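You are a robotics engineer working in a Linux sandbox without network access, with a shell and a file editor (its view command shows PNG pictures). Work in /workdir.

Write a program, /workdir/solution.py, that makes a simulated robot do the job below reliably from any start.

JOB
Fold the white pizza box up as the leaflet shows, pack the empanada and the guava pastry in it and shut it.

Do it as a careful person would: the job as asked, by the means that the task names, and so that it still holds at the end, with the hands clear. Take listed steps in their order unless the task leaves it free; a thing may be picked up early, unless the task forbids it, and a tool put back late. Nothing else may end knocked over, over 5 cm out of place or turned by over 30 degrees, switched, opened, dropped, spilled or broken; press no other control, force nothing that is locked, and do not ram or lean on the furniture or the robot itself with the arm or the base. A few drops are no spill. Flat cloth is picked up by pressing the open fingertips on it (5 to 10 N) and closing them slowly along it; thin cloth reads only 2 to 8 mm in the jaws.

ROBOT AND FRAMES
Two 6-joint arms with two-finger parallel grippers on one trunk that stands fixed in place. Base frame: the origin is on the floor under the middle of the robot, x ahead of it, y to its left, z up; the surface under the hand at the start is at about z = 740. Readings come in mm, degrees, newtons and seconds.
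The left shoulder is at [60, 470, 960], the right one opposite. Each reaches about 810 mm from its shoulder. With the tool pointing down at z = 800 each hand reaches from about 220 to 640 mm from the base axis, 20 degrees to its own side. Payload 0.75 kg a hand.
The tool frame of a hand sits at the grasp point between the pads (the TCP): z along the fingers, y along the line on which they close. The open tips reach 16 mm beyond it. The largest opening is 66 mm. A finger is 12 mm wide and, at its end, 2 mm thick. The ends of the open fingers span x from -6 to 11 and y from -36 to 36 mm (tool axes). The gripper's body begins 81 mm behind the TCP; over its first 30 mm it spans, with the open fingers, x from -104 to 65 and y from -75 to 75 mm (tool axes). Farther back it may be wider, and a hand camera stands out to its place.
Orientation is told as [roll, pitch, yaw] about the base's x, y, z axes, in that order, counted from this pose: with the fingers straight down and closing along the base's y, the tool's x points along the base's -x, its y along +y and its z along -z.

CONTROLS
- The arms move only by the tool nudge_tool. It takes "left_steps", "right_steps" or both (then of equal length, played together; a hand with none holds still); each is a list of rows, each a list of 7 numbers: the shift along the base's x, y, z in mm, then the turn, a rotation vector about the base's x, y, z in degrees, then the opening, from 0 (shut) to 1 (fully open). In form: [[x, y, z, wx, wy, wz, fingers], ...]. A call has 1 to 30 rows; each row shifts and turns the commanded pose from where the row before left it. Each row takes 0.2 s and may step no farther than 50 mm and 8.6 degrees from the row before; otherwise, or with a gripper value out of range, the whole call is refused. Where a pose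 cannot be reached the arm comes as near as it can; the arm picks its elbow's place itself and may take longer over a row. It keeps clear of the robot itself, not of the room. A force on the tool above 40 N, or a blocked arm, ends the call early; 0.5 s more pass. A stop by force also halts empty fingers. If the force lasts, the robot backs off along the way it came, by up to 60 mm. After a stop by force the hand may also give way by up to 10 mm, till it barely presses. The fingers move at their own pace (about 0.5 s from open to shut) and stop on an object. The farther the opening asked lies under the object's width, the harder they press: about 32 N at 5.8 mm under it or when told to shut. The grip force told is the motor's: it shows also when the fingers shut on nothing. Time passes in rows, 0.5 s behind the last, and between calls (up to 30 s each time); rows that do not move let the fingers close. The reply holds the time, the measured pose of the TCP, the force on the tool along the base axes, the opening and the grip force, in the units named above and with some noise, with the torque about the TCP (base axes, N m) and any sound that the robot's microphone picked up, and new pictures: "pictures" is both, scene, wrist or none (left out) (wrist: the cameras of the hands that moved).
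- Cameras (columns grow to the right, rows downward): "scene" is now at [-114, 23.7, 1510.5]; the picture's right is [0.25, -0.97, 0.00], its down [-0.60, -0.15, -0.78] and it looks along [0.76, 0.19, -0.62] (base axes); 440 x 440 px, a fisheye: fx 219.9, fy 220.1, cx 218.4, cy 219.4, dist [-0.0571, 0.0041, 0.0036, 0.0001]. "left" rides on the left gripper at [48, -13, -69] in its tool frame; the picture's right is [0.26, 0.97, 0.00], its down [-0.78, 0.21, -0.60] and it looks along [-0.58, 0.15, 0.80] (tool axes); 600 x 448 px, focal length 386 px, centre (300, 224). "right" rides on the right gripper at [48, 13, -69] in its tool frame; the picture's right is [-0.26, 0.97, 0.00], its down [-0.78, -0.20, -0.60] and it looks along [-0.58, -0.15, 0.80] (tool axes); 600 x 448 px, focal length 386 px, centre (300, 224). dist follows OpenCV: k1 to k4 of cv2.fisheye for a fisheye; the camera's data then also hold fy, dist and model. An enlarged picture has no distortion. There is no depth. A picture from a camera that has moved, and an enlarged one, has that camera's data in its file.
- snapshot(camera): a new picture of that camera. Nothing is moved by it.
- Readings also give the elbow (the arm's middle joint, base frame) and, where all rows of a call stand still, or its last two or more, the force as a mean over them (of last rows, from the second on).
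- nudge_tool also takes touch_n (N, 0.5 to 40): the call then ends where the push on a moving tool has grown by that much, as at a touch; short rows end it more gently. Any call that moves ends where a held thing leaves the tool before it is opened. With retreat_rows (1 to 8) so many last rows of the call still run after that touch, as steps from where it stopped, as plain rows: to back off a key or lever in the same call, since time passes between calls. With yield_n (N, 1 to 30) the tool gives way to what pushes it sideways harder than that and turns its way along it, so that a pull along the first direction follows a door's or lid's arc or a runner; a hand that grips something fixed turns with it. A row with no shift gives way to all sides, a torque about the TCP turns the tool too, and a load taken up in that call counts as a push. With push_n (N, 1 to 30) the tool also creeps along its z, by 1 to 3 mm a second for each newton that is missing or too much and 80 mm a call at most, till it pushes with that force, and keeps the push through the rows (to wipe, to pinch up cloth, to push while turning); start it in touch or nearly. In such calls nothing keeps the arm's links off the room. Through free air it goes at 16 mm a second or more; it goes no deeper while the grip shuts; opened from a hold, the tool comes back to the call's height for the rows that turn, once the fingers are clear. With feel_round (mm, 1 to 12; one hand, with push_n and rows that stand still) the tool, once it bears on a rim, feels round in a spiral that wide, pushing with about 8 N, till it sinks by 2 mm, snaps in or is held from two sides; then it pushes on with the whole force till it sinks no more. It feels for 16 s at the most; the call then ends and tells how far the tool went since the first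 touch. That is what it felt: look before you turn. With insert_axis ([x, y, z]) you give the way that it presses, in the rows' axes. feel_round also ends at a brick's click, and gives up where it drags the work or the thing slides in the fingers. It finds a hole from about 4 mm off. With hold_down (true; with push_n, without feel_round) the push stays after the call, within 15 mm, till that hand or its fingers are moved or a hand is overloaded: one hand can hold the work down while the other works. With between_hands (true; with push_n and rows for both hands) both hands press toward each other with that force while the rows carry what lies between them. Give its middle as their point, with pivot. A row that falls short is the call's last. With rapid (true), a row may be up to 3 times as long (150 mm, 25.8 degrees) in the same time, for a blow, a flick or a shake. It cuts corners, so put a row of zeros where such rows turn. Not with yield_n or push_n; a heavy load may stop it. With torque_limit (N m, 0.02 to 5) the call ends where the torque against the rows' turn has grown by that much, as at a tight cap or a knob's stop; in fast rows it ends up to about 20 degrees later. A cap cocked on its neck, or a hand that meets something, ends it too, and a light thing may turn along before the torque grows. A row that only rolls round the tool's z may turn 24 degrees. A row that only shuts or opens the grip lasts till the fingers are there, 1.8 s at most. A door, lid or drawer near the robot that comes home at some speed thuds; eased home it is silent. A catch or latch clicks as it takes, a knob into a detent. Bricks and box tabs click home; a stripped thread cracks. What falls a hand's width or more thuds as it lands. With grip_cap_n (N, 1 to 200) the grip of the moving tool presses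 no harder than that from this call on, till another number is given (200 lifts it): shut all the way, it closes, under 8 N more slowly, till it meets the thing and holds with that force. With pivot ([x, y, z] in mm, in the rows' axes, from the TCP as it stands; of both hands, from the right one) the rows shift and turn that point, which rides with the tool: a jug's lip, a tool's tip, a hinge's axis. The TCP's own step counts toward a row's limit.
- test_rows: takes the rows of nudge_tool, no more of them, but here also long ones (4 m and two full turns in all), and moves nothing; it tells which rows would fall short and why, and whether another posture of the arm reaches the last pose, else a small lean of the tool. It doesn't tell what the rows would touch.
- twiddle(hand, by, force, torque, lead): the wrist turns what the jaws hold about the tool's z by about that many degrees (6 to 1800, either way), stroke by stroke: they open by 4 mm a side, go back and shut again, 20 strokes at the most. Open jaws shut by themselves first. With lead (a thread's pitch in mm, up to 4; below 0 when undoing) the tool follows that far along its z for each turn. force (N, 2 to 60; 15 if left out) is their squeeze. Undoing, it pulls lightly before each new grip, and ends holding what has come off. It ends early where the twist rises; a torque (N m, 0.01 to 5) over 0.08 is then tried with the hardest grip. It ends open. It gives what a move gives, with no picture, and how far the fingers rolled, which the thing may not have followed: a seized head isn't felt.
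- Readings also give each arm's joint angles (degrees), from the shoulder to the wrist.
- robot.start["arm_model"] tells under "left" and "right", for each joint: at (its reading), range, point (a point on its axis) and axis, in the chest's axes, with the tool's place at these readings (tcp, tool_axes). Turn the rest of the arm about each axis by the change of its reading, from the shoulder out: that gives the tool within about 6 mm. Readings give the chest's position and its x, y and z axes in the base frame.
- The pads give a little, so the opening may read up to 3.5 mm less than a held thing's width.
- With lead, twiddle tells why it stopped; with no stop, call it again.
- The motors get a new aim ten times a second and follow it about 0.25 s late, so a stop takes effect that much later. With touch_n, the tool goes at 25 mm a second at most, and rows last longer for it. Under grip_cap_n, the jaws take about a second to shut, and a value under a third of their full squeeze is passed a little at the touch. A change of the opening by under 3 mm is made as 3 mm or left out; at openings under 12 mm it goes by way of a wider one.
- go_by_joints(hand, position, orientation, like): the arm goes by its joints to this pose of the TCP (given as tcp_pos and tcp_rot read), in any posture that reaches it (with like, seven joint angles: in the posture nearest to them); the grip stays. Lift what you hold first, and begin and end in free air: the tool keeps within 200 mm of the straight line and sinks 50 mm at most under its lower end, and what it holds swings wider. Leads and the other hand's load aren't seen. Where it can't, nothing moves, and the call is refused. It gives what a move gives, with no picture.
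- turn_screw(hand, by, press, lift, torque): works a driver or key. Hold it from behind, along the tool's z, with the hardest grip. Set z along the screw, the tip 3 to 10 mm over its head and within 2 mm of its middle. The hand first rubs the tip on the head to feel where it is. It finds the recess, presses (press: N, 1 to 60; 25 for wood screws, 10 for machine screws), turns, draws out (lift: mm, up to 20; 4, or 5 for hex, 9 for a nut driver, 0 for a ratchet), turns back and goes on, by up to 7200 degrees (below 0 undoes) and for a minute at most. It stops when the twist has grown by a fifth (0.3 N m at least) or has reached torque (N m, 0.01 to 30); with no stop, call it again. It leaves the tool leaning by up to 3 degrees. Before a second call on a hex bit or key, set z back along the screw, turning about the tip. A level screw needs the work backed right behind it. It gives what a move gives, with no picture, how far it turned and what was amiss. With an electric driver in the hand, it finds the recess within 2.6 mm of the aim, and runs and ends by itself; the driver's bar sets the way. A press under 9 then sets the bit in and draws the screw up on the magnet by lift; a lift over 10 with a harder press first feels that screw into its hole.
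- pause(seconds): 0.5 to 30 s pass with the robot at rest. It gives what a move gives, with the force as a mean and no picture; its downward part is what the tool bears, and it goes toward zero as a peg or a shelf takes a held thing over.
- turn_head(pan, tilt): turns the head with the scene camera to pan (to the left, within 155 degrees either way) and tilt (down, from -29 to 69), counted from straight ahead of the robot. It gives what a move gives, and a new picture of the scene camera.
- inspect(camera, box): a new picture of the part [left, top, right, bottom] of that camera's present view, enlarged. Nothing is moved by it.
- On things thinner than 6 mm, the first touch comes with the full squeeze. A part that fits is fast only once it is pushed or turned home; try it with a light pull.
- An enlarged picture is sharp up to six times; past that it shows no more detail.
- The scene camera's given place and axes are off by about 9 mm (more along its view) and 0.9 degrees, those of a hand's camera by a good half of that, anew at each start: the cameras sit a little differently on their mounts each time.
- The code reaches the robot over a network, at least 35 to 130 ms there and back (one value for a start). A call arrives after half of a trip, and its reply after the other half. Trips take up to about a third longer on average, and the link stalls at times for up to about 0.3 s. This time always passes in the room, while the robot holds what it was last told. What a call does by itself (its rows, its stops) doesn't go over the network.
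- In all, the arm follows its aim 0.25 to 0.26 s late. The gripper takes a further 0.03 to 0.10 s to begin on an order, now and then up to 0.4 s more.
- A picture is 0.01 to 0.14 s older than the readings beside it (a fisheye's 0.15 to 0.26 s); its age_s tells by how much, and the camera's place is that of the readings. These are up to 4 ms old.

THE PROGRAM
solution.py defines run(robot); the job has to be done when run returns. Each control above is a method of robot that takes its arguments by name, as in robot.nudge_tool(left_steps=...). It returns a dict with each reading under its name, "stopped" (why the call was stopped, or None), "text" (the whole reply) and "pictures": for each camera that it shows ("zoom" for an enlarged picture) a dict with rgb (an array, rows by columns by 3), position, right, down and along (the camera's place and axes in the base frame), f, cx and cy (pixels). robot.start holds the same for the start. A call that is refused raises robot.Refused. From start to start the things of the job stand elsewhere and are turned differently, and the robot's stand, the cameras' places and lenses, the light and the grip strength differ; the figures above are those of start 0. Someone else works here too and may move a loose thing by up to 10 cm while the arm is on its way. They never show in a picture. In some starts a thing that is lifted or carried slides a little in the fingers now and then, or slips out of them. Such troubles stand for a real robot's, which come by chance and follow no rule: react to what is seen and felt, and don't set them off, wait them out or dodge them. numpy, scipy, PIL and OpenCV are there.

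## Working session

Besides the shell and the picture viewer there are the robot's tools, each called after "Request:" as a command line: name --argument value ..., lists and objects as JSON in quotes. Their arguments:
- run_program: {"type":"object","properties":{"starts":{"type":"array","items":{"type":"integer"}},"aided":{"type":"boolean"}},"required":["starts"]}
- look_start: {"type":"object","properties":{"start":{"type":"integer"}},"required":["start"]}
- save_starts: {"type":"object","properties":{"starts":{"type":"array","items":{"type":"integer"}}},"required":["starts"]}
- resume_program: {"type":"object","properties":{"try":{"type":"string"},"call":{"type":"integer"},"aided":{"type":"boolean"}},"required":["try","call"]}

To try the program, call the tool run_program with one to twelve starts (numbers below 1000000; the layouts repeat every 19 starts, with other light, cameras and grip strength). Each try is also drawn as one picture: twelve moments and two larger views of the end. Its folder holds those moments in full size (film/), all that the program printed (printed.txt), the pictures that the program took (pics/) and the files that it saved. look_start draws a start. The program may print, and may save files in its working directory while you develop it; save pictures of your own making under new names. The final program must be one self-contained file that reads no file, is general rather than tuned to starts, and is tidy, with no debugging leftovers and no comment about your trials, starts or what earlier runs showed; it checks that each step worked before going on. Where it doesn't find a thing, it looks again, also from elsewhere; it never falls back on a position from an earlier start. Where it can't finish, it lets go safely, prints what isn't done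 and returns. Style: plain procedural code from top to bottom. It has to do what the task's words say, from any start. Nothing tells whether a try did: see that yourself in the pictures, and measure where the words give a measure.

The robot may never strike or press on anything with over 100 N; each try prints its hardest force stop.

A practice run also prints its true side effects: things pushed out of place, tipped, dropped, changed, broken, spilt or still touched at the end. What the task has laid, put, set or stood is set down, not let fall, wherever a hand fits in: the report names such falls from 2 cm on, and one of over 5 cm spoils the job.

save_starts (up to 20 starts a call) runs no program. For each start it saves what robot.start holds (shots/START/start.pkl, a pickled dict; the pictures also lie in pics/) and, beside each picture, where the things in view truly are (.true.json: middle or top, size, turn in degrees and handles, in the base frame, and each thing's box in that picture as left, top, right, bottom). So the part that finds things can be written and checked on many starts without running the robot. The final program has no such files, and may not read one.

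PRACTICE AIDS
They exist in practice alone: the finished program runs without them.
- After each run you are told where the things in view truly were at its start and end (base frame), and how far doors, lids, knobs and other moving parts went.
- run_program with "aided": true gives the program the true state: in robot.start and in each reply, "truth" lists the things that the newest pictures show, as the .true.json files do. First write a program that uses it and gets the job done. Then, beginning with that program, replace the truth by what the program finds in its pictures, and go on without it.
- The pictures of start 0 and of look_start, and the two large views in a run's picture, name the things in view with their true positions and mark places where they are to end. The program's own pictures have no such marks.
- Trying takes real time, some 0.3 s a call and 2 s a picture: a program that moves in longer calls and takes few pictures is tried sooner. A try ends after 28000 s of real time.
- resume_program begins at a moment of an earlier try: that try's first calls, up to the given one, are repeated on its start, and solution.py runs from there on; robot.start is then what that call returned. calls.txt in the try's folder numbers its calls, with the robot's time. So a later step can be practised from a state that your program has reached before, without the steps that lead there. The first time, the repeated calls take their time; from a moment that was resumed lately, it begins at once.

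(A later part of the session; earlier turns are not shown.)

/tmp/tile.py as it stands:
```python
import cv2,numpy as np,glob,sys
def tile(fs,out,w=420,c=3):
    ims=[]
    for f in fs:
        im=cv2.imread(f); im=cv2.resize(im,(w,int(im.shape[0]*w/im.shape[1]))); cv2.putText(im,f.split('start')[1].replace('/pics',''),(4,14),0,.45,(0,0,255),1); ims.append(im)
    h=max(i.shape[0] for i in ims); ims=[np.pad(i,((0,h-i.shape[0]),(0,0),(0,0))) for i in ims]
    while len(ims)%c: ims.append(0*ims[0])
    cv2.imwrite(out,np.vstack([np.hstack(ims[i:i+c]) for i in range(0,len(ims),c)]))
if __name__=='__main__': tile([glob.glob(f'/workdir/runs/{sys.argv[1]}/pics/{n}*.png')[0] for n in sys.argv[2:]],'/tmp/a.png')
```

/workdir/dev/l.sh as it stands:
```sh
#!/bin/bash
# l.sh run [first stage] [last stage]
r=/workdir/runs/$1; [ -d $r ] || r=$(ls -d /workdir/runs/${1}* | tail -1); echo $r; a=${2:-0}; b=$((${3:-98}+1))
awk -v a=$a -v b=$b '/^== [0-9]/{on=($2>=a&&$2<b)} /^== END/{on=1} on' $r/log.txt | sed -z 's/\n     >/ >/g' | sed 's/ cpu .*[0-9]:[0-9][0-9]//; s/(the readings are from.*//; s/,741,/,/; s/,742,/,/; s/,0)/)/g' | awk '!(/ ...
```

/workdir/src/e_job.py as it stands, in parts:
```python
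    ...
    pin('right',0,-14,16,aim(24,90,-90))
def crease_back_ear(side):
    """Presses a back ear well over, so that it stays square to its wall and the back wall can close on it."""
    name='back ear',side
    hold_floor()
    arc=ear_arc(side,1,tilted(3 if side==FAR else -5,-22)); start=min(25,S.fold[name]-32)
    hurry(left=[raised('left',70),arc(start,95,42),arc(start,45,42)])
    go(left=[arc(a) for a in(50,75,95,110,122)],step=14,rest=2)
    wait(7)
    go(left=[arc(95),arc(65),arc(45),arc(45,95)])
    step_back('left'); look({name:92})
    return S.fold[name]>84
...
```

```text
truly, at the end (base frame, mm): white pizza box middle [326.0, 82.0, 741.0], turned 0.0 degrees; empanada middle [295.0, 79.0, 754.0], turned -90.0 degrees; white pizza box inside top [326.0, 84.0, 743.0], turned 0.0 degrees; guava pastry middle [357.0, 79.0, 754.0], turned -90.0 degrees; white pizza box back wall middle [325.0, 170.0, 766.0], turned to 87.3 degrees (shut 90.0, open 0.0); white pizza box right back ear middle [380.0, 166.0, 766.0], turned to 89.4 degrees (shut 90.0, open 0.0); white pizza box left back ear middle [271.0, 166.0, 766.0], turned to 89.4 degrees (shut 90.0, open 0.0); small baking sheet middle [553.0, -211.0, 744.0], turned -111.0 degrees; white pizza box lid middle [326.0, 90.0, 791.0], turned to 91.8 degrees (shut 90.0, open 0.0); white pizza box right lid wing middle [404.0, 87.0, 772.0], turned to 87.7 degrees (shut 90.0, open 0.0); white pizza box left lid wing middle [248.0, 86.0, 772.0], turned to 88.7 degrees (shut 90.0, open 0.0); white pizza box right side middle [407.0, 83.0, 766.0], turned to 89.5 degrees (shut 90.0, open 0.0); white pizza box left side middle [244.0, 82.0, 766.0], turned to 89.4 degrees (shut 90.0, open 0.0); white pizza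 box wall top middle [326.0, -1.0, 790.0], turned to 83.8 degrees (shut 90.0, open 0.0); white pizza box front wall middle [326.0, -4.0, 766.0], turned to 89.4 degrees (shut 90.0, open 0.0); sauce lid middle [480.0, 702.0, 754.0], turned -90.0 degrees
truly, parts that move: white pizza box right front ear turns from 90 (shut) to 0 (open) degrees: -0 at the start, -14.5 to 141.7 on the way, 89.6 at the end; white pizza box inner wall turns from 90 (shut) to 0 (open) degrees: 0 at the start, 0 to 107.1 on the way, 95.3 at the end; white pizza box wall top turns from 90 (shut) to 0 (open) degrees: -0 at the start, -0 to 98.5 on the way, 83.8 at the end; white pizza box front wall turns from 90 (shut) to 0 (open) degrees: -0 at the start, -0.1 to 90.7 on the way, 89.4 at the end; white pizza box left side turns from 90 (shut) to 0 (open) degrees: 0 at the start, 0 to 146.1 on the way, 89.4 at the end; white pizza box back wall turns from 90 (shut) to 0 (open) degrees: -0 at the start, -0.3 to 90.6 on the way, 87.3 at the end; white pizza box right side turns from 90 (shut) to 0 (open) degrees: 0 at the start, 0 to 141.5 on the way, 89.5 at the end; white pizza box left back ear turns from 90 (shut) to 0 (open) degrees: 0 at the start, -27.6 to 146.2 on the way, 89.4 at the end
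The box is folded, packed and shut.

start 190: the program ran to its end; ended at 478 s after 224 calls; force stops 0; side effects: none; picture: runs/120_start190/film.png
truly, at the start (base frame, mm): white pizza box middle [483.0, 73.0, 741.0], turned -9.0 degrees; empanada middle [377.0, -240.0, 755.0], turned -78.0 degrees; white pizza box inside top [484.0, 75.0, 743.0], turned -9.0 degrees; guava pastry middle [477.0, -230.0, 755.0], turned -88.0 degrees; white pizza box left side middle [379.0, 90.0, 741.0], turned to 0.0 degrees (shut 90.0, open 0.0); small baking sheet middle [427.0, -235.0, 744.0], turned -84.0 degrees; white pizza box left front ear middle [361.0, -21.0, 741.0], turned to -0.0 degrees (shut 90.0, open 0.0); white pizza box inner wall middle [457.0, -90.0, 741.0], turned to 0.0 degrees (shut 90.0, open 0.0); white pizza box wall top middle [461.0, -63.0, 741.0], turned to -0.0 degrees (shut 90.0, open 0.0); white pizza box left back ear middle [397.0, 199.0, 741.0], turned to 0.0 degrees (shut 90.0, open 0.0); white pizza box front wall middle [466.0, -36.0, 741.0], turned to -0.0 degrees (shut 90.0, open 0.0); white pizza box back wall middle [501.0, 183.0, 741.0], turned to -0.0 degrees (shut 90.0, open 0.0); white pizza box left lid wing middle [425.0, 305.0, 741.0], turned to 0.0 degrees (shut 90.0, open 0.0); white pizza box right front ear middle [569.0, -55.0, 741.0], turned to -0.0 degrees (shut 90.0, open 0.0); white pizza box right side middle [588.0, 56.0, 741.0], turned to 0.0 degrees (shut 90.0, open 0.0); white pizza box lid middle [518.0, 287.0, 741.0], turned to 0.0 degrees (shut 90.0, open 0.0)
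truly, at the end (base frame, mm): white pizza box middle [332.0, 79.0, 741.0], turned 0.0 degrees; empanada middle [377.0, -240.0, 755.0], turned -78.0 degrees; white pizza box inside top [332.0, 81.0, 743.0], turned 0.0 degrees; guava pastry middle [477.0, -230.0, 755.0], turned -88.0 degrees; small baking sheet middle [427.0, -235.0, 744.0], turned -84.0 degrees; white pizza box lid flap middle [330.0, 396.0, 742.0], turned to 0.3 degrees (shut 90.0, open 0.0); white pizza box lid middle [331.0, 295.0, 741.0], turned to -0.0 degrees (shut 90.0, open 0.0); white pizza box left lid wing middle [235.0, 298.0, 742.0], turned to 0.4 degrees (shut 90.0, open 0.0); white pizza box right lid wing middle [427.0, 299.0, 742.0], turned to 0.4 degrees (shut 90.0, open 0.0); white pizza box left back ear middle [277.0, 166.0, 766.0], turned to 81.4 degrees (shut 90.0, open 0.0); white pizza box back wall middle [332.0, 190.0, 741.0], turned to 0.0 degrees (shut 90.0, open 0.0); white pizza box right back ear middle [387.0, 161.0, 766.0], turned to 93.1 degrees (shut 90.0, open 0.0); white pizza box wall top middle [333.0, -4.0, 790.0], turned to 79.6 degrees (shut 90.0, open 0.0); white pizza box front wall middle [333.0, -8.0, 766.0], turned to 89.5 degrees (shut 90.0, open 0.0); white pizza box left side middle [251.0, 79.0, 766.0], turned to 89.2 degrees (shut 90.0, open 0.0); white pizza box left front ear middle [280.0, -5.0, 766.0], turned to 89.6 degrees (shut 90.0, open 0.0)
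truly, parts that move: white pizza box left side turns from 90 (shut) to 0 (open) degrees: 0 at the start, 0 to 148.2 on the way, 89.2 at the end; white pizza box left front ear turns from 90 (shut) to 0 (open) degrees: -0 at the start, -34.2 to 144.1 on the way, 89.6 at the end; white pizza box inner wall turns from 90 (shut) to 0 (open) degrees: 0 at the start, 0 to 111.4 on the way, 99.4 at the end; white pizza box wall top turns from 90 (shut) to 0 (open) degrees: -0 at the start, -0 to 97.7 on the way, 79.6 at the end; white pizza box left back ear turns from 90 (shut) to 0 (open) degrees: 0 at the start, -34.2 to 136.6 on the way, 81.4 at the end; white pizza box front wall turns from 90 (shut) to 0 (open) degrees: -0 at the start, -0.1 to 90.4 on the way, 89.5 at the end; white pizza box back wall turns from 90 (shut) to 0 (open) degrees: -0 at the start, -1.2 to 0.2 on the way, 0 at the end; white pizza box left lid wing turns from 90 (shut) to 0 (open) degrees: 0 at the start, 0 to 0.5 on the way, 0.4 at the end
Could not yet crease the near back ear.
Could not yet crease the near back ear.
Could not yet crease the near back ear.
Could not yet crease the near back ear.
Not done: crease the near back ear, loosen the lid, raise the back wall, fold the near wing, fold the far wing, fold the flap, pack the empanada, pack the guava pastry, shut the lid

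start 191: the program ran to its end; ended at 667 s after 314 calls; force stops 1, the hardest at 40 N; side effects: none; picture: runs/120_start191/film.png
truly, at the start (base frame, mm): white pizza box middle [360.0, 139.0, 742.0], turned 0.0 degrees; empanada middle [306.0, -127.0, 755.0], turned -86.0 degrees; white pizza box inside top [360.0, 140.0, 743.0], turned 0.0 degrees; guava pastry middle [406.0, -131.0, 755.0], turned -96.0 degrees; small baking sheet middle [356.0, -129.0, 744.0], turned -92.0 degrees; white pizza box inner wall middle [360.0, -27.0, 742.0], turned to 0.0 degrees (shut 90.0, open 0.0); white pizza box left side middle [254.0, 138.0, 742.0], turned to -0.0 degrees (shut 90.0, open 0.0); white pizza box wall top middle [360.0, 0.0, 742.0], turned to -0.0 degrees (shut 90.0, open 0.0); white pizza box front wall middle [360.0, 28.0, 742.0], turned to -0.0 degrees (shut 90.0, open 0.0); white pizza box back wall middle [359.0, 249.0, 741.0], turned to 0.0 degrees (shut 90.0, open 0.0); white pizza box left back ear middle [254.0, 248.0, 741.0], turned to 0.0 degrees (shut 90.0, open 0.0); white pizza box left front ear middle [255.0, 26.0, 742.0], turned to 0.0 degrees (shut 90.0, open 0.0); white pizza box right side middle [465.0, 139.0, 742.0], turned to -0.0 degrees (shut 90.0, open 0.0); white pizza box right front ear middle [466.0, 27.0, 742.0], turned to -0.0 degrees (shut 90.0, open 0.0); white pizza box right back ear middle [465.0, 249.0, 742.0], turned to 0.0 degrees (shut 90.0, open 0.0); white pizza box lid middle [359.0, 355.0, 741.0], turned to 0.0 degrees (shut 90.0, open 0.0)
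truly, at the end (base frame, mm): white pizza box middle [336.0, 71.0, 741.0], turned 0.0 degrees; empanada middle [306.0, 70.0, 754.0], turned -90.0 degrees; white pizza box inside top [336.0, 73.0, 743.0], turned 0.0 degrees; guava pastry middle [367.0, 69.0, 754.0], turned -91.0 degrees; white pizza box back wall middle [336.0, 159.0, 766.0], turned to 87.4 degrees (shut 90.0, open 0.0); white pizza box right back ear middle [391.0, 154.0, 766.0], turned to 89.4 degrees (shut 90.0, open 0.0); white pizza box left back ear middle [282.0, 154.0, 766.0], turned to 89.4 degrees (shut 90.0, open 0.0); small baking sheet middle [358.0, -129.0, 744.0], turned -92.0 degrees; white pizza box lid middle [336.0, 78.0, 788.0], turned to 93.4 degrees (shut 90.0, open 0.0); white pizza box right lid wing middle [414.0, 75.0, 770.0], turned to 88.5 degrees (shut 90.0, open 0.0); white pizza box left lid wing middle [259.0, 75.0, 770.0], turned to 87.8 degrees (shut 90.0, open 0.0); white pizza box right side middle [418.0, 71.0, 766.0], turned to 89.5 degrees (shut 90.0, open 0.0); white pizza box left side middle [255.0, 71.0, 766.0], turned to 89.5 degrees (shut 90.0, open 0.0); white pizza box wall top middle [336.0, -13.0, 790.0], turned to 80.5 degrees (shut 90.0, open 0.0); pizza box leaflet middle [679.0, 229.0, 873.0], turned -95.0 degrees; white pizza box front wall middle [336.0, -16.0, 766.0], turned to 89.5 degrees (shut 90.0, open 0.0)
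truly, parts that move: white pizza box inner wall turns from 90 (shut) to 0 (open) degrees: 0 at the start, 0 to 107 on the way, 98.5 at the end; white pizza box left side turns from 90 (shut) to 0 (open) degrees: -0 at the start, -0 to 146.6 on the way, 89.5 at the end; white pizza box wall top turns from 90 (shut) to 0 (open) degrees: -0 at the start, -0 to 97.6 on the way, 80.5 at the end; white pizza box front wall turns from 90 (shut) to 0 (open) degrees: -0 at the start, -0.3 to 90.4 on the way, 89.5 at the end; white pizza box back wall turns from 90 (shut) to 0 (open) degrees: 0 at the start, -0.2 to 90.6 on the way, 87.4 at the end; white pizza box left back ear turns from 90 (shut) to 0 (open) degrees: 0 at the start, -27.9 to 149.2 on the way, 89.4 at the end; white pizza box left front ear turns from 90 (shut) to 0 (open) degrees: 0 at the start, -27.9 to 137.8 on the way, 89.7 at the end; white pizza box right side turns from 90 (shut) to 0 (open) degrees: -0 at the start, -0 to 141.2 on the way, 89.5 at the end
Could not yet fold the near wing: a pose was out of reach
The box is folded, packed and shut.

start 192: the program ran to its end; ended at 623 s after 291 calls; force stops 0; side effects: none; picture: runs/120_start192/film.png
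truly, at the start (base frame, mm): white pizza box middle [339.0, 140.0, 741.0], turned -11.0 degrees; empanada middle [414.0, -205.0, 755.0], turned -71.0 degrees; white pizza box inside top [339.0, 142.0, 743.0], turned -11.0 degrees; guava pastry middle [511.0, -183.0, 755.0], turned -81.0 degrees; small baking sheet middle [463.0, -194.0, 744.0], turned -77.0 degrees; white pizza box inner wall middle [307.0, -22.0, 741.0], turned to 0.0 degrees (shut 90.0, open 0.0); white pizza box right front ear middle [420.0, 9.0, 741.0], turned to -0.0 degrees (shut 90.0, open 0.0); white pizza box wall top middle [312.0, 4.0, 741.0], turned to -0.0 degrees (shut 90.0, open 0.0); white pizza box front wall middle [317.0, 31.0, 741.0], turned to -0.0 degrees (shut 90.0, open 0.0); white pizza box left side middle [235.0, 160.0, 741.0], turned to 0.0 degrees (shut 90.0, open 0.0); white pizza box left front ear middle [213.0, 50.0, 741.0], turned to -0.0 degrees (shut 90.0, open 0.0); white pizza box left back ear middle [256.0, 268.0, 741.0], turned to 0.0 degrees (shut 90.0, open 0.0); white pizza box back wall middle [360.0, 249.0, 741.0], turned to -0.0 degrees (shut 90.0, open 0.0); white pizza box right side middle [442.0, 120.0, 741.0], turned to 0.0 degrees (shut 90.0, open 0.0); white pizza box right back ear middle [463.0, 228.0, 741.0], turned to 0.0 degrees (shut 90.0, open 0.0); white pizza box left lid wing middle [287.0, 374.0, 741.0], turned to 0.0 degrees (shut 90.0, open 0.0)
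truly, at the end (base frame, mm): white pizza box middle [320.0, 80.0, 741.0], turned -3.0 degrees; empanada middle [290.0, 82.0, 754.0], turned -94.0 degrees; white pizza box inside top [320.0, 82.0, 743.0], turned -3.0 degrees; guava pastry middle [351.0, 82.0, 754.0], turned -94.0 degrees; white pizza box back wall middle [324.0, 168.0, 766.0], turned to 87.3 degrees (shut 90.0, open 0.0); white pizza box left back ear middle [270.0, 166.0, 766.0], turned to 89.4 degrees (shut 90.0, open 0.0); small baking sheet middle [477.0, -189.0, 744.0], turned -77.0 degrees; white pizza box right back ear middle [379.0, 161.0, 766.0], turned to 89.4 degrees (shut 90.0, open 0.0); white pizza box lid middle [320.0, 87.0, 790.0], turned to 92.3 degrees (shut 90.0, open 0.0); white pizza box left lid wing middle [243.0, 88.0, 771.0], turned to 87.8 degrees (shut 90.0, open 0.0); white pizza box right lid wing middle [398.0, 80.0, 771.0], turned to 88.1 degrees (shut 90.0, open 0.0); white pizza box left side middle [238.0, 84.0, 766.0], turned to 89.6 degrees (shut 90.0, open 0.0); white pizza box right side middle [402.0, 76.0, 766.0], turned to 89.6 degrees (shut 90.0, open 0.0); sauce lid middle [430.0, 702.0, 754.0], turned -90.0 degrees; white pizza box wall top middle [316.0, -3.0, 790.0], turned to 85.8 degrees (shut 90.0, open 0.0); white pizza box front wall middle [316.0, -7.0, 766.0], turned to 89.4 degrees (shut 90.0, open 0.0)
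truly, parts that move: white pizza box inner wall turns from 90 (shut) to 0 (open) degrees: 0 at the start, 0 to 110.6 on the way, 93.3 at the end; white pizza box right front ear turns from 90 (shut) to 0 (open) degrees: -0 at the start, -17.9 to 143 on the way, 89.6 at the end; white pizza box wall top turns from 90 (shut) to 0 (open) degrees: -0 at the start, -0 to 98.4 on the way, 85.8 at the end; white pizza box front wall turns from 90 (shut) to 0 (open) degrees: -0 at the start, -0.2 to 90.6 on the way, 89.4 at the end; white pizza box left side turns from 90 (shut) to 0 (open) degrees: 0 at the start, 0 to 146.7 on the way, 89.6 at the end; white pizza box left front ear turns from 90 (shut) to 0 (open) degrees: -0 at the start, -27.9 to 145 on the way, 89.6 at the end; white pizza box left back ear turns from 90 (shut) to 0 (open) degrees: 0 at the start, -27.9 to 147.2 on the way, 89.4 at the end; white pizza box back wall turns from 90 (shut) to 0 (open) degrees: -0 at the start, -0.5 to 90.6 on the way, 87.3 at the end
The box is folded, packed and shut.

start 193: the program ran to its end; ended at 626 s after 289 calls; force stops 0; side effects: none; picture: runs/120_start193/film.png
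truly, at the start (base frame, mm): white pizza box middle [281.0, 93.0, 741.0], turned -1.0 degrees; empanada middle [441.0, -219.0, 755.0], turned 102.0 degrees; white pizza box inside top [281.0, 94.0, 743.0], turned -1.0 degrees; guava pastry middle [342.0, -230.0, 755.0], turned 92.0 degrees; white pizza box right side middle [386.0, 91.0, 741.0], turned to 0.0 degrees (shut 90.0, open 0.0); white pizza box right front ear middle [384.0, -21.0, 741.0], turned to -0.0 degrees (shut 90.0, open 0.0); white pizza box front wall middle [279.0, -18.0, 741.0], turned to -0.0 degrees (shut 90.0, open 0.0); white pizza box right back ear middle [388.0, 201.0, 741.0], turned to 0.0 degrees (shut 90.0, open 0.0); white pizza box back wall middle [282.0, 204.0, 741.0], turned to -0.0 degrees (shut 90.0, open 0.0); white pizza box inner wall middle [278.0, -72.0, 741.0], turned to 0.0 degrees (shut 90.0, open 0.0); pizza box leaflet middle [627.0, 37.0, 873.0], turned -91.0 degrees; small baking sheet middle [392.0, -224.0, 744.0], turned 96.0 degrees; white pizza box right lid wing middle [380.0, 311.0, 741.0], turned to 0.0 degrees (shut 90.0, open 0.0); white pizza box lid middle [284.0, 309.0, 741.0], turned to 0.0 degrees (shut 90.0, open 0.0); white pizza box lid flap middle [286.0, 410.0, 741.0], turned to 0.0 degrees (shut 90.0, open 0.0)
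truly, at the end (base frame, mm): white pizza box middle [336.0, 71.0, 741.0], turned -1.0 degrees; empanada middle [367.0, 71.0, 754.0], turned 89.0 degrees; white pizza box inside top [336.0, 73.0, 743.0], turned -1.0 degrees; small baking sheet middle [399.0, -222.0, 744.0], turned 96.0 degrees; white pizza box back wall middle [338.0, 158.0, 766.0], turned to 90.0 degrees (shut 90.0, open 0.0); white pizza box left back ear middle [284.0, 156.0, 766.0], turned to 89.6 degrees (shut 90.0, open 0.0); white pizza box right back ear middle [393.0, 152.0, 766.0], turned to 92.1 degrees (shut 90.0, open 0.0); white pizza box lid middle [336.0, 76.0, 786.0], turned to 92.3 degrees (shut 90.0, open 0.0); white pizza box left lid wing middle [259.0, 76.0, 768.0], turned to 87.8 degrees (shut 90.0, open 0.0); white pizza box right lid wing middle [414.0, 72.0, 768.0], turned to 88.4 degrees (shut 90.0, open 0.0); white pizza box left side middle [255.0, 73.0, 766.0], turned to 89.4 degrees (shut 90.0, open 0.0); white pizza box right side middle [418.0, 69.0, 766.0], turned to 89.5 degrees (shut 90.0, open 0.0); sauce lid middle [380.0, 702.0, 754.0], turned -90.0 degrees; white pizza box wall top middle [334.0, -12.0, 790.0], turned to 80.5 degrees (shut 90.0, open 0.0); white pizza box front wall middle [334.0, -16.0, 766.0], turned to 89.5 degrees (shut 90.0, open 0.0); white pizza box inner wall middle [334.0, -9.0, 767.0], turned to 98.6 degrees (shut 90.0, open 0.0)
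truly, parts that move: white pizza box right side turns from 90 (shut) to 0 (open) degrees: 0 at the start, 0 to 140.7 on the way, 89.5 at the end; white pizza box right front ear turns from 90 (shut) to 0 (open) degrees: -0 at the start, -12.8 to 144.9 on the way, 89.7 at the end; white pizza box front wall turns from 90 (shut) to 0 (open) degrees: -0 at the start, -0.1 to 90.3 on the way, 89.5 at the end; white pizza box right back ear turns from 90 (shut) to 0 (open) degrees: 0 at the start, -12.8 to 156.8 on the way, 92.1 at the end; white pizza box back wall turns from 90 (shut) to 0 (open) degrees: -0 at the start, -0.8 to 90.6 on the way, 90 at the end; white pizza box inner wall turns from 90 (shut) to 0 (open) degrees: 0 at the start, 0 to 107.6 on the way, 98.6 at the end; white pizza box right lid wing turns from 90 (shut) to 0 (open) degrees: 0 at the start, 0 to 149.6 on the way, 88.4 at the end; white pizza box lid turns from 90 (shut) to 0 (open) degrees: 0 at the start, -0.2 to 92.3 on the way, 92.3 at the end
The box is folded, packed and shut.

start 194: the program ran to its end; ended at 621 s after 288 calls; force stops 0; side effects: none; picture: runs/120_start194/film.png
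truly, at the start (base frame, mm): white pizza box middle [292.0, 44.0, 741.0], turned 35.0 degrees; empanada middle [334.0, -317.0, 755.0], turned -65.0 degrees; white pizza box inside top [291.0, 45.0, 743.0], turned 35.0 degrees; guava pastry middle [428.0, -285.0, 755.0], turned -75.0 degrees; small baking sheet middle [381.0, -301.0, 744.0], turned -71.0 degrees; white pizza box front wall middle [356.0, -47.0, 741.0], turned to -0.0 degrees (shut 90.0, open 0.0); white pizza box wall top middle [372.0, -69.0, 741.0], turned to -0.0 degrees (shut 90.0, open 0.0); white pizza box right front ear middle [443.0, 13.0, 741.0], turned to -0.0 degrees (shut 90.0, open 0.0); white pizza box right side middle [379.0, 105.0, 741.0], turned to -0.0 degrees (shut 90.0, open 0.0); white pizza box inner wall middle [387.0, -91.0, 741.0], turned to -0.0 degrees (shut 90.0, open 0.0); white pizza box left front ear middle [270.0, -109.0, 741.0], turned to -0.0 degrees (shut 90.0, open 0.0); white pizza box left side middle [206.0, -17.0, 741.0], turned to 0.0 degrees (shut 90.0, open 0.0); white pizza box back wall middle [228.0, 135.0, 741.0], turned to -0.0 degrees (shut 90.0, open 0.0); white pizza box right back ear middle [315.0, 195.0, 741.0], turned to 0.0 degrees (shut 90.0, open 0.0); pizza box leaflet middle [629.0, 5.0, 873.0], turned -91.0 degrees; white pizza box lid middle [168.0, 221.0, 741.0], turned to -0.0 degrees (shut 90.0, open 0.0)
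truly, at the end (base frame, mm): white pizza box middle [322.0, 79.0, 741.0], turned -2.0 degrees; white pizza box inside top [322.0, 81.0, 743.0], turned -2.0 degrees; small baking sheet middle [396.0, -294.0, 744.0], turned -71.0 degrees; white pizza box back wall middle [325.0, 167.0, 766.0], turned to 87.4 degrees (shut 90.0, open 0.0); white pizza box left back ear middle [270.0, 164.0, 766.0], turned to 89.4 degrees (shut 90.0, open 0.0); white pizza box right back ear middle [380.0, 161.0, 766.0], turned to 89.4 degrees (shut 90.0, open 0.0); sauce lid middle [430.0, 602.0, 754.0], turned -90.0 degrees; white pizza box lid middle [322.0, 86.0, 788.0], turned to 93.7 degrees (shut 90.0, open 0.0); drying board middle [435.0, 640.0, 751.0], turned -90.0 degrees; carrier lid middle [255.0, 660.0, 748.0], turned -90.0 degrees; pot divider middle [485.0, 640.0, 766.0], turned -90.0 degrees; white pizza box left lid wing middle [245.0, 86.0, 769.0], turned to 87.8 degrees (shut 90.0, open 0.0); white pizza box right lid wing middle [400.0, 81.0, 769.0], turned to 88.2 degrees (shut 90.0, open 0.0); sauce tub middle [430.0, 678.0, 763.0], turned -90.0 degrees; white pizza box left side middle [241.0, 82.0, 766.0], turned to 89.6 degrees (shut 90.0, open 0.0); white pizza box right side middle [404.0, 77.0, 766.0], turned to 89.6 degrees (shut 90.0, open 0.0)
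truly, parts that move: white pizza box front wall turns from 90 (shut) to 0 (open) degrees: -0 at the start, -0.2 to 90.4 on the way, 89.5 at the end; white pizza box wall top turns from 90 (shut) to 0 (open) degrees: -0 at the start, -0 to 97.9 on the way, 82.3 at the end; white pizza box right front ear turns from 90 (shut) to 0 (open) degrees: -0 at the start, -13.5 to 140.7 on the way, 89.6 at the end; white pizza box right side turns from 90 (shut) to 0 (open) degrees: -0 at the start, -0 to 141 on the way, 89.6 at the end; white pizza box inner wall turns from 90 (shut) to 0 (open) degrees: -0 at the start, -0 to 108.4 on the way, 96.7 at the end; white pizza box left front ear turns from 90 (shut) to 0 (open) degrees: -0 at the start, -35.6 to 145.2 on the way, 89.6 at the end; white pizza box left side turns from 90 (shut) to 0 (open) degrees: 0 at the start, 0 to 148.5 on the way, 89.6 at the end; white pizza box back wall turns from 90 (shut) to 0 (open) degrees: -0 at the start, -0.6 to 90.6 on the way, 87.4 at the end
The box is folded, packed and shut.

start 195: the program ran to its end; ended at 657 s after 298 calls; force stops 0; side effects: none; picture: runs/120_start195/film.png
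truly, at the start (base frame, mm): white pizza box middle [305.0, 177.0, 741.0], turned 43.0 degrees; empanada middle [463.0, -180.0, 755.0], turned 101.0 degrees; white pizza box inside top [304.0, 178.0, 743.0], turned 43.0 degrees; guava pastry middle [364.0, -189.0, 755.0], turned 91.0 degrees; small baking sheet middle [413.0, -185.0, 744.0], turned 95.0 degrees; white pizza box front wall middle [381.0, 96.0, 741.0], turned to -0.0 degrees (shut 90.0, open 0.0); white pizza box left side middle [228.0, 105.0, 741.0], turned to 0.0 degrees (shut 90.0, open 0.0); white pizza box wall top middle [400.0, 76.0, 741.0], turned to -0.0 degrees (shut 90.0, open 0.0); white pizza box right side middle [382.0, 249.0, 741.0], turned to -0.0 degrees (shut 90.0, open 0.0); white pizza box left front ear middle [305.0, 23.0, 741.0], turned to -0.0 degrees (shut 90.0, open 0.0); white pizza box right front ear middle [459.0, 167.0, 741.0], turned to -0.0 degrees (shut 90.0, open 0.0); white pizza box inner wall middle [418.0, 57.0, 741.0], turned to -0.0 degrees (shut 90.0, open 0.0); white pizza box back wall middle [229.0, 258.0, 741.0], turned to -0.0 degrees (shut 90.0, open 0.0); white pizza box right back ear middle [307.0, 330.0, 741.0], turned to 0.0 degrees (shut 90.0, open 0.0); white pizza box lid middle [157.0, 335.0, 741.0], turned to -0.0 degrees (shut 90.0, open 0.0); white pizza box right lid wing middle [225.0, 403.0, 741.0], turned to 0.0 degrees (shut 90.0, open 0.0)
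truly, at the end (base frame, mm): white pizza box middle [332.0, 68.0, 741.0], turned 2.0 degrees; empanada middle [364.0, 59.0, 754.0], turned 91.0 degrees; white pizza box inside top [332.0, 70.0, 743.0], turned 2.0 degrees; guava pastry middle [301.0, 62.0, 754.0], turned 93.0 degrees; small baking sheet middle [428.0, -179.0, 744.0], turned 95.0 degrees; white pizza box back wall middle [329.0, 156.0, 766.0], turned to 87.4 degrees (shut 90.0, open 0.0); white pizza box right back ear middle [384.0, 153.0, 766.0], turned to 89.4 degrees (shut 90.0, open 0.0); white pizza box left back ear middle [274.0, 150.0, 766.0], turned to 89.4 degrees (shut 90.0, open 0.0); white pizza box lid middle [332.0, 75.0, 788.0], turned to 93.7 degrees (shut 90.0, open 0.0); white pizza box right lid wing middle [409.0, 75.0, 769.0], turned to 88.4 degrees (shut 90.0, open 0.0); white pizza box right side middle [414.0, 71.0, 766.0], turned to 89.6 degrees (shut 90.0, open 0.0); white pizza box left lid wing middle [255.0, 70.0, 769.0], turned to 89.2 degrees (shut 90.0, open 0.0); white pizza box left side middle [250.0, 65.0, 766.0], turned to 89.6 degrees (shut 90.0, open 0.0); white pizza box wall top middle [335.0, -15.0, 790.0], turned to 83.2 degrees (shut 90.0, open 0.0); sauce lid middle [430.0, 702.0, 754.0], turned -90.0 degrees; white pizza box front wall middle [335.0, -19.0, 766.0], turned to 89.4 degrees (shut 90.0, open 0.0)
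truly, parts that move: white pizza box front wall turns from 90 (shut) to 0 (open) degrees: -0 at the start, -0.2 to 90.8 on the way, 89.4 at the end; white pizza box left side turns from 90 (shut) to 0 (open) degrees: 0 at the start, 0 to 147.6 on the way, 89.6 at the end; white pizza box wall top turns from 90 (shut) to 0 (open) degrees: -0 at the start, -0 to 98.3 on the way, 83.2 at the end; white pizza box right side turns from 90 (shut) to 0 (open) degrees: -0 at the start, -0 to 140.7 on the way, 89.6 at the end; white pizza box left front ear turns from 90 (shut) to 0 (open) degrees: -0 at the start, -32 to 144.6 on the way, 89.6 at the end; white pizza box right front ear turns from 90 (shut) to 0 (open) degrees: -0 at the start, -12.8 to 138.1 on the way, 89.6 at the end; white pizza box inner wall turns from 90 (shut) to 0 (open) degrees: -0 at the start, -0 to 105.9 on the way, 95.9 at the end; white pizza box back wall turns from 90 (shut) to 0 (open) degrees: -0 at the start, -0.2 to 90.5 on the way, 87.4 at the end
The box is folded, packed and shut.
```

```bash
cd /workdir; ls runs/120_start190/pics | grep png | tail -14 | tr '\n' ' '; ls runs/120_start190/film; awk 'NR>=165 {printf "%s %s(%.1f) ", $1, substr($4,1,4), $2-p} {p=$2}' runs/120_start190/calls.txt; echo; echo; awk 'NR>=195 && NR<=260 {printf "%s %s(%.1f) ", $1, substr($4,1,4), $2-p} {p=$2}' runs/120_start191/calls.txt; echo; for d in runs/107_* runs/105_*; do echo -n "$(basename $d) "; W=200 dev/l.sh $(basename $d) 10 11 | grep -E "crease_back_:(6|8) " | sed -E 's/crease_back_//' | tr '\n' '|'; echo; done | cut -c1-260; python3 /tmp/tile.py 120_start190 $(ls runs/120_start190/pics | grep png | tail -6 | cut -c1-3)
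```

```text
191_zoom.png 198_zoom.png 205_zoom.png 208_zoom.png 215_zoom.png 221_zoom.png 224_zoom.png 231_zoom.png 232_zoom.png 239_zoom.png 240_zoom.png 246_zoom.png 247_zoom.png 254_zoom.png 00_0s.png
01_23s.png
02_45s.png
03_77s.png
04_101s.png
05_129s.png
06_163s.png
07_216s.png
08_270s.png
09_340s.png
10_400s.png
11_478s.png
165 insp(0.0) 166 nudg(4.9) 167 nudg(1.4) 168 nudg(1.0) 169 nudg(0.8) 170 nudg(3.4) 171 insp(0.1) 172 nudg(5.0) 173 nudg(0.8) 174 insp(0.1) 175 nudg(3.3) 176 nudg(2.4) 177 paus(7.6) 178 nudg(1.5) 179 nudg(2.0) 180 insp(0.1) 181 nudg(3.8) 182 nudg(1.0) 183 nudg(0.9) 184 nudg(0.8) 185 nudg(3.4) 186 insp(0.1) 187 nudg(5.0) 188 nudg(0.7) 189 insp(0.1) 190 nudg(3.2) 191 nudg(2.4) 192 paus(7.6) 193 nudg(1.5) 194 nudg(2.0) 195 insp(0.1) 196 insp(0.5) 197 nudg(3.0) 198 nudg(2.4) 199 paus(7.6) 200 nudg(1.6) 201 nudg(1.9) 202 insp(0.1) 203 insp(0.7) 204 nudg(3.0) 205 nudg(2.4) 206 paus(7.6) 207 nudg(1.5) 208 nudg(2.0) 209 insp(0.1) 210 insp(0.6) 211 nudg(3.0) 212 nudg(2.4) 213 paus(7.6) 214 nudg(1.5) 215 nudg(2.0) 216 insp(0.1) 217 nudg(1.9) 218 nudg(1.4) 219 nudg(0.9) 220 go_b(0.8) 221 nudg(1.4) 222 nudg(1.4) 223 nudg(3.4) 224 go_b(0.8) 

195 insp(0.1) 196 nudg(2.0) 197 nudg(2.5) 198 nudg(1.2) 199 nudg(4.8) 200 nudg(1.3) 201 paus(5.6) 202 nudg(0.9) 203 nudg(0.9) 204 nudg(1.8) 205 nudg(1.2) 206 nudg(1.1) 207 nudg(2.1) 208 insp(0.0) 209 nudg(6.4) 210 nudg(1.1) 211 nudg(1.2) 212 nudg(3.1) 213 nudg(1.4) 214 nudg(1.3) 215 nudg(3.6) 216 go_b(1.7) 217 go_b(0.7) 218 nudg(1.5) 219 nudg(1.4) 220 nudg(3.5) 221 go_b(0.8) 222 insp(0.0) 223 nudg(4.9) 224 nudg(0.7) 225 insp(0.1) 226 nudg(3.8) 227 nudg(1.2) 228 nudg(1.1) 229 nudg(5.2) 230 paus(7.5) 231 nudg(1.0) 232 nudg(2.8) 233 nudg(2.9) 234 insp(0.1) 235 insp(0.6) 236 insp(14.5) 237 nudg(3.5) 238 nudg(1.2) 239 nudg(1.1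) 240 nudg(5.2) 241 paus(7.5) 242 nudg(1.0) 243 nudg(2.8) 244 nudg(2.5) 245 insp(0.1) 246 insp(0.6) 247 insp(13.9) 248 nudg(4.0) 249 nudg(1.2) 250 nudg(1.1) 251 nudg(3.0) 252 paus(5.5) 253 nudg(1.8) 254 nudg(0.9) 255 nudg(1.2) 256 nudg(1.6) 257 nudg(3.4) 258 insp(0.1) 259 insp(0.7) 260 nudg(3.7) 
107_start133 176 :6 l 51,66,41 e -3,1,-4 F -8,7,3 w0/19 > RBE=153 > RBE=156|178 :8 l 56,109,92 e -3,1,-3 F -2,0,-6 w0/18 > RBE=92|190 :6 l -55,67,41 e -1,2,-4 F -6,7,3 w0/19 > LBE=147|192 :8 l -60,108,93 e -1,-1,-2 F -2,1,-6 w0/18 > LBE=87|
107_start134 171 :6 l 53,67,42 e -1,2,-3 F -9,7,2 w0/26 > RBE=154|173 :8 l 58,110,93 e -1,1,-2 F -2,-0,-7 w0/26 > RBE=92|177 :6 l -53,67,42 e 1,2,-3 F -4,7,4 w0/26 > LBE=146|179 :8 l -57,109,92 e 1,0,-3 F -1,-1,-7 w0/26 > LBE=86|
107_start136 191 :6 l 52,66,41 e -1,1,-4 F -8,6,3 w0/18 > RBE=155|193 :8 l 59,110,93 e 1,1,-2 F -1,0,-7 w0/18 > RBE=92|197 :6 l -53,67,41 e 1,2,-4 F -3,6,4 w0/17 > LBE=144|199 :8 l -58,107,94 e 1,-1,-1 F -0,-0,-6 w0/17 > LBE=85|
107_start138 180 :6 l 53,66,44 e -1,1,-1 F -8,7,2 w0/25 > RBE=150 > RBE=152|182 :8 l 59,107,95 e 0,-1,0 F -2,1,-7 w0/26 > RBE=90|195 :6 l -53,65,43 e 1,-0,-2 F -2,4,3 w0/25 > LBE=146|197 :8 l -60,109,94 e -1,1,-1 F -1,1,-7 w0/26 > LBE=86|
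107_start139 179 :6 l 52,67,42 e -2,2,-3 F -5,6,2 w0/23 > RBE=153|181 :8 l 59,111,93 e -0,3,-2 F -1,0,-6 w0/23 > RBE=91|185 :6 l -53,67,43 e 1,2,-2 F -4,6,4 w0/22 > LBE=145|187 :8 l -59,111,94 e -0,3,-1 F 0,-0,-7 w0/23 > LBE=86|
107_start140 186 :6 l 53,65,41 e -1,0,-4 F -8,6,2 w0/26 > RBE=158|188 :8 l 59,109,94 e 0,1,-1 F -0,-1,-6 w0/26 > RBE=94|192 :6 l -54,66,42 e -1,1,-3 F -4,6,4 w0/26 > LBE=149 > RS=89|194 :8 l -58,109,94 e 1,1,-1 F -0,0,-7 w0/26 > LBE=88|
107_start141 183 :6 l 53,68,41 e -1,3,-4 F -8,7,3 w0/25 > RBE=153 > RBE=154 box=(328,84,-2)|185 :8 l 56,108,92 e -2,-1,-3 F -1,-0,-7 w0/24 > RBE=91|197 :6 l -53,67,41 e 1,2,-4 F -5,7,3 w0/24 > LBE=148|199 :8 l -59,109,91 e -0,1,-4 F -1,0,-7 w0/25 > LBE=88 box=
107_start142 179 :6 l 52,67,42 e -2,2,-3 F -9,7,4 w0/24 > RBE=160 > RBE=161|181 :8 l 58,110,92 e -1,2,-3 F -1,0,-6 w0/24 > RBE=96|185 :6 l -53,66,42 e 1,1,-3 F -1,2,4 w0/24 > LBE=142|187 :8 l -58,109,93 e 1,0,-2 F -2,1,-7 w0/24 > LBE=84|
107_start144 177 :6 l 52,66,42 e -2,1,-3 F -8,8,2 w0/26 > RBE=150 > RBE=153|179 :8 l 59,109,92 e 0,1,-3 F -1,-1,-6 w0/26 > RBE=90|183 :6 l -54,66,41 e 0,1,-4 F -4,6,4 w0/26 > LBE=150|185 :8 l -59,109,94 e -0,1,-1 F -1,-0,-6 w0/26 > LBE=88|
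107_start145 177 :6 l 51,66,41 e -2,1,-4 F -7,7,3 w0/21 > RBE=151|179 :8 l 57,109,91 e -2,0,-4 F -2,-0,-5 w0/20 > RBE=90|183 :6 l -54,66,42 e -0,1,-3 F -1,4,3 w0/20 > LBE=149|185 :8 l -59,109,94 e -0,0,-1 F -2,0,-6 w0/21 > LBE=89|
107_start146 176 :6 l 52,67,42 e -2,2,-3 F -7,6,2 w0/26 > RBE=152 > RBE=154|178 :8 l 58,108,94 e -1,0,-1 F -1,-1,-6 w0/26 > RBE=91|191 :6 l -54,67,40 e -1,2,-5 F -3,6,3 w0/25 > LBE=147|193 :8 l -59,109,94 e -0,0,-1 F -2,2,-5 w0/26 > LBE=87|
107_start147 177 :6 l 53,67,41 e -1,2,-4 F -8,8,4 w0/26 > RBE=153 > RBE=154|179 :8 l 58,109,93 e -0,1,-2 F -2,-0,-6 w0/26 > RBE=91|183 :6 l -53,66,41 e 1,1,-4 F -5,7,4 w0/25 > LBE=147 > LBE=150|185 :8 l -60,108,93 e -1,0,-2 F -2,0,-6 w0/26 > LBE=88|
105_start110 175 :6 l 52,67,41 e -2,2,-4 F -9,8,4 w0/26 > RBE=153 > RBE=155|177 :8 l 58,109,93 e -0,1,-2 F -0,1,-6 w0/26 > RBE=92|181 :6 l -54,66,42 e -0,1,-3 F -5,7,3 w0/26 > LBE=147|183 :8 l -58,109,95 e 0,1,-0 F 0,-0,-6 w0/26 > LBE=87|
105_start111 198 :6 l 53,66,41 e -1,1,-4 F -7,7,3 w0/26 > RBE=154|200 :8 l 59,108,92 e 1,-0,-3 F -0,-0,-7 w0/26 > RBE=92|213 :6 l -53,65,42 e 1,0,-3 F -3,6,3 w0/26 > LBE=150|215 :8 l -59,107,92 e -0,-1,-3 F -1,0,-6 w0/26 > LBE=89|
105_start112 180 :6 l 52,66,44 e -2,1,-1 F -8,6,3 w0/24 > RBE=154 > RBE=156|182 :8 l 59,109,94 e 0,0,-1 F -0,-0,-7 w0/24 > RBE=92|195 :6 l -54,67,42 e 0,2,-3 F -4,6,5 w0/24 > LBE=144|197 :8 l -58,109,94 e 1,1,-1 F 0,-0,-6 w0/24 > LBE=85|
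105_start113 175 :6 l 52,65,42 e -2,0,-3 F -8,6,4 w0/25 > RBE=153|177 :8 l 58,108,92 e -1,0,-3 F 1,-1,-6 w0/26 > RBE=92|181 :6 l -53,65,42 e 1,0,-3 F -4,6,4 w0/26 > LBE=149|183 :8 l -59,109,92 e 0,1,-3 F -0,1,-7 w0/26 > LBE=88 box=(325,86,1)|
105_start114 183 :6 l 51,68,40 e -3,3,-5 F -8,7,2 w0/20 > RBE=154 > RBE=156|185 :8 l 56,110,92 e -3,2,-3 F -2,-0,-5 w0/20 > RBE=92|189 :6 l -54,67,41 e 0,2,-4 F -2,5,4 w0/20 > LBE=144|191 :8 l -59,109,94 e 0,1,-1 F 1,-0,-7 w0/21 > LBE=85|
105_start115 167 :6 l 55,66,45 e 1,1,-0 F -8,7,3 w0/25 > RBE=157|169 :8 l 60,107,94 e 1,-1,-1 F -0,-1,-6 w0/26 > RBE=94|173 :6 l -52,64,46 e 1,-1,1 F -5,7,4 w0/26 > LBE=148|175 :8 l -59,107,95 e 0,-1,0 F -1,-1,-7 w0/26 > LBE=87|
105_start116 179 :6 l 52,68,40 e -2,3,-5 F -9,7,3 w0/25 > RBE=154 > RBE=156|181 :8 l 59,109,93 e -0,1,-2 F -2,0,-6 w0/25 > RBE=92|193 :6 l -55,66,43 e -1,1,-2 F -4,6,5 w0/25 > LBE=146|195 :8 l -60,109,92 e -1,1,-3 F -1,0,-7 w0/25 > LBE=86|
105_start117 166 :6 l 52,66,41 e -2,1,-4 F -8,6,4 w0/26 > RBE=154|168 :8 l 57,109,93 e -1,0,-2 F -0,-0,-6 w0/26 > RBE=92|172 :6 l -55,66,42 e -1,1,-3 F -4,7,4 w0/25 > LBE=149|174 :8 l -60,108,94 e -1,-0,-1 F 1,-2,-7 w0/26 > LBE=88|
105_start118 174 :6 l 53,68,42 e -1,3,-3 F -7,8,3 w0/26 > RBE=152 > RBE=154|176 :8 l 58,111,94 e -1,2,-1 F -2,1,-5 w0/26 > RBE=91|180 :6 l -55,67,42 e -1,2,-3 F -3,6,3 w0/26 > LBE=147|182 :8 l -59,110,93 e -0,2,-2 F -1,-0,-6 w0/26 > LBE=87|
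105_start121 169 :6 l 55,64,43 e 1,-1,-2 F -8,6,4 w0/26 > RBE=160|171 :8 l 59,108,95 e 0,-0,-0 F 2,-1,-6 w0/26 > RBE=95|175 :6 l -51,63,44 e 3,-2,-1 F -1,4,4 w0/26 > LBE=146|177 :8 l -57,107,94 e 2,-2,-1 F -1,-0,-6 w0/25 > LBE=86|
105_start124 174 :6 l 51,67,41 e -3,2,-4 F -8,7,2 w0/23 > RBE=149 > RBE=152|176 :8 l 57,109,93 e -2,1,-2 F -4,1,-6 w0/22 > RBE=89|180 :6 l -55,67,42 e -1,2,-3 F -4,8,3 w0/22 > LBE=146|182 :8 l -59,109,94 e 0,1,-1 F -1,0,-6 w0/23 > LBE=85|
105_start128 206 :6 l 53,67,42 e -1,2,-3 F -8,7,3 w0/21 > RBE=151|208 :8 l 59,109,93 e -0,1,-2 F -2,1,-6 w0/22 > RBE=90|212 :6 l -53,67,42 e 0,2,-3 F -4,7,5 w0/22 > LBE=151|214 :8 l -58,110,94 e 0,2,-1 F -1,1,-6 w0/22 > LBE=89|
```

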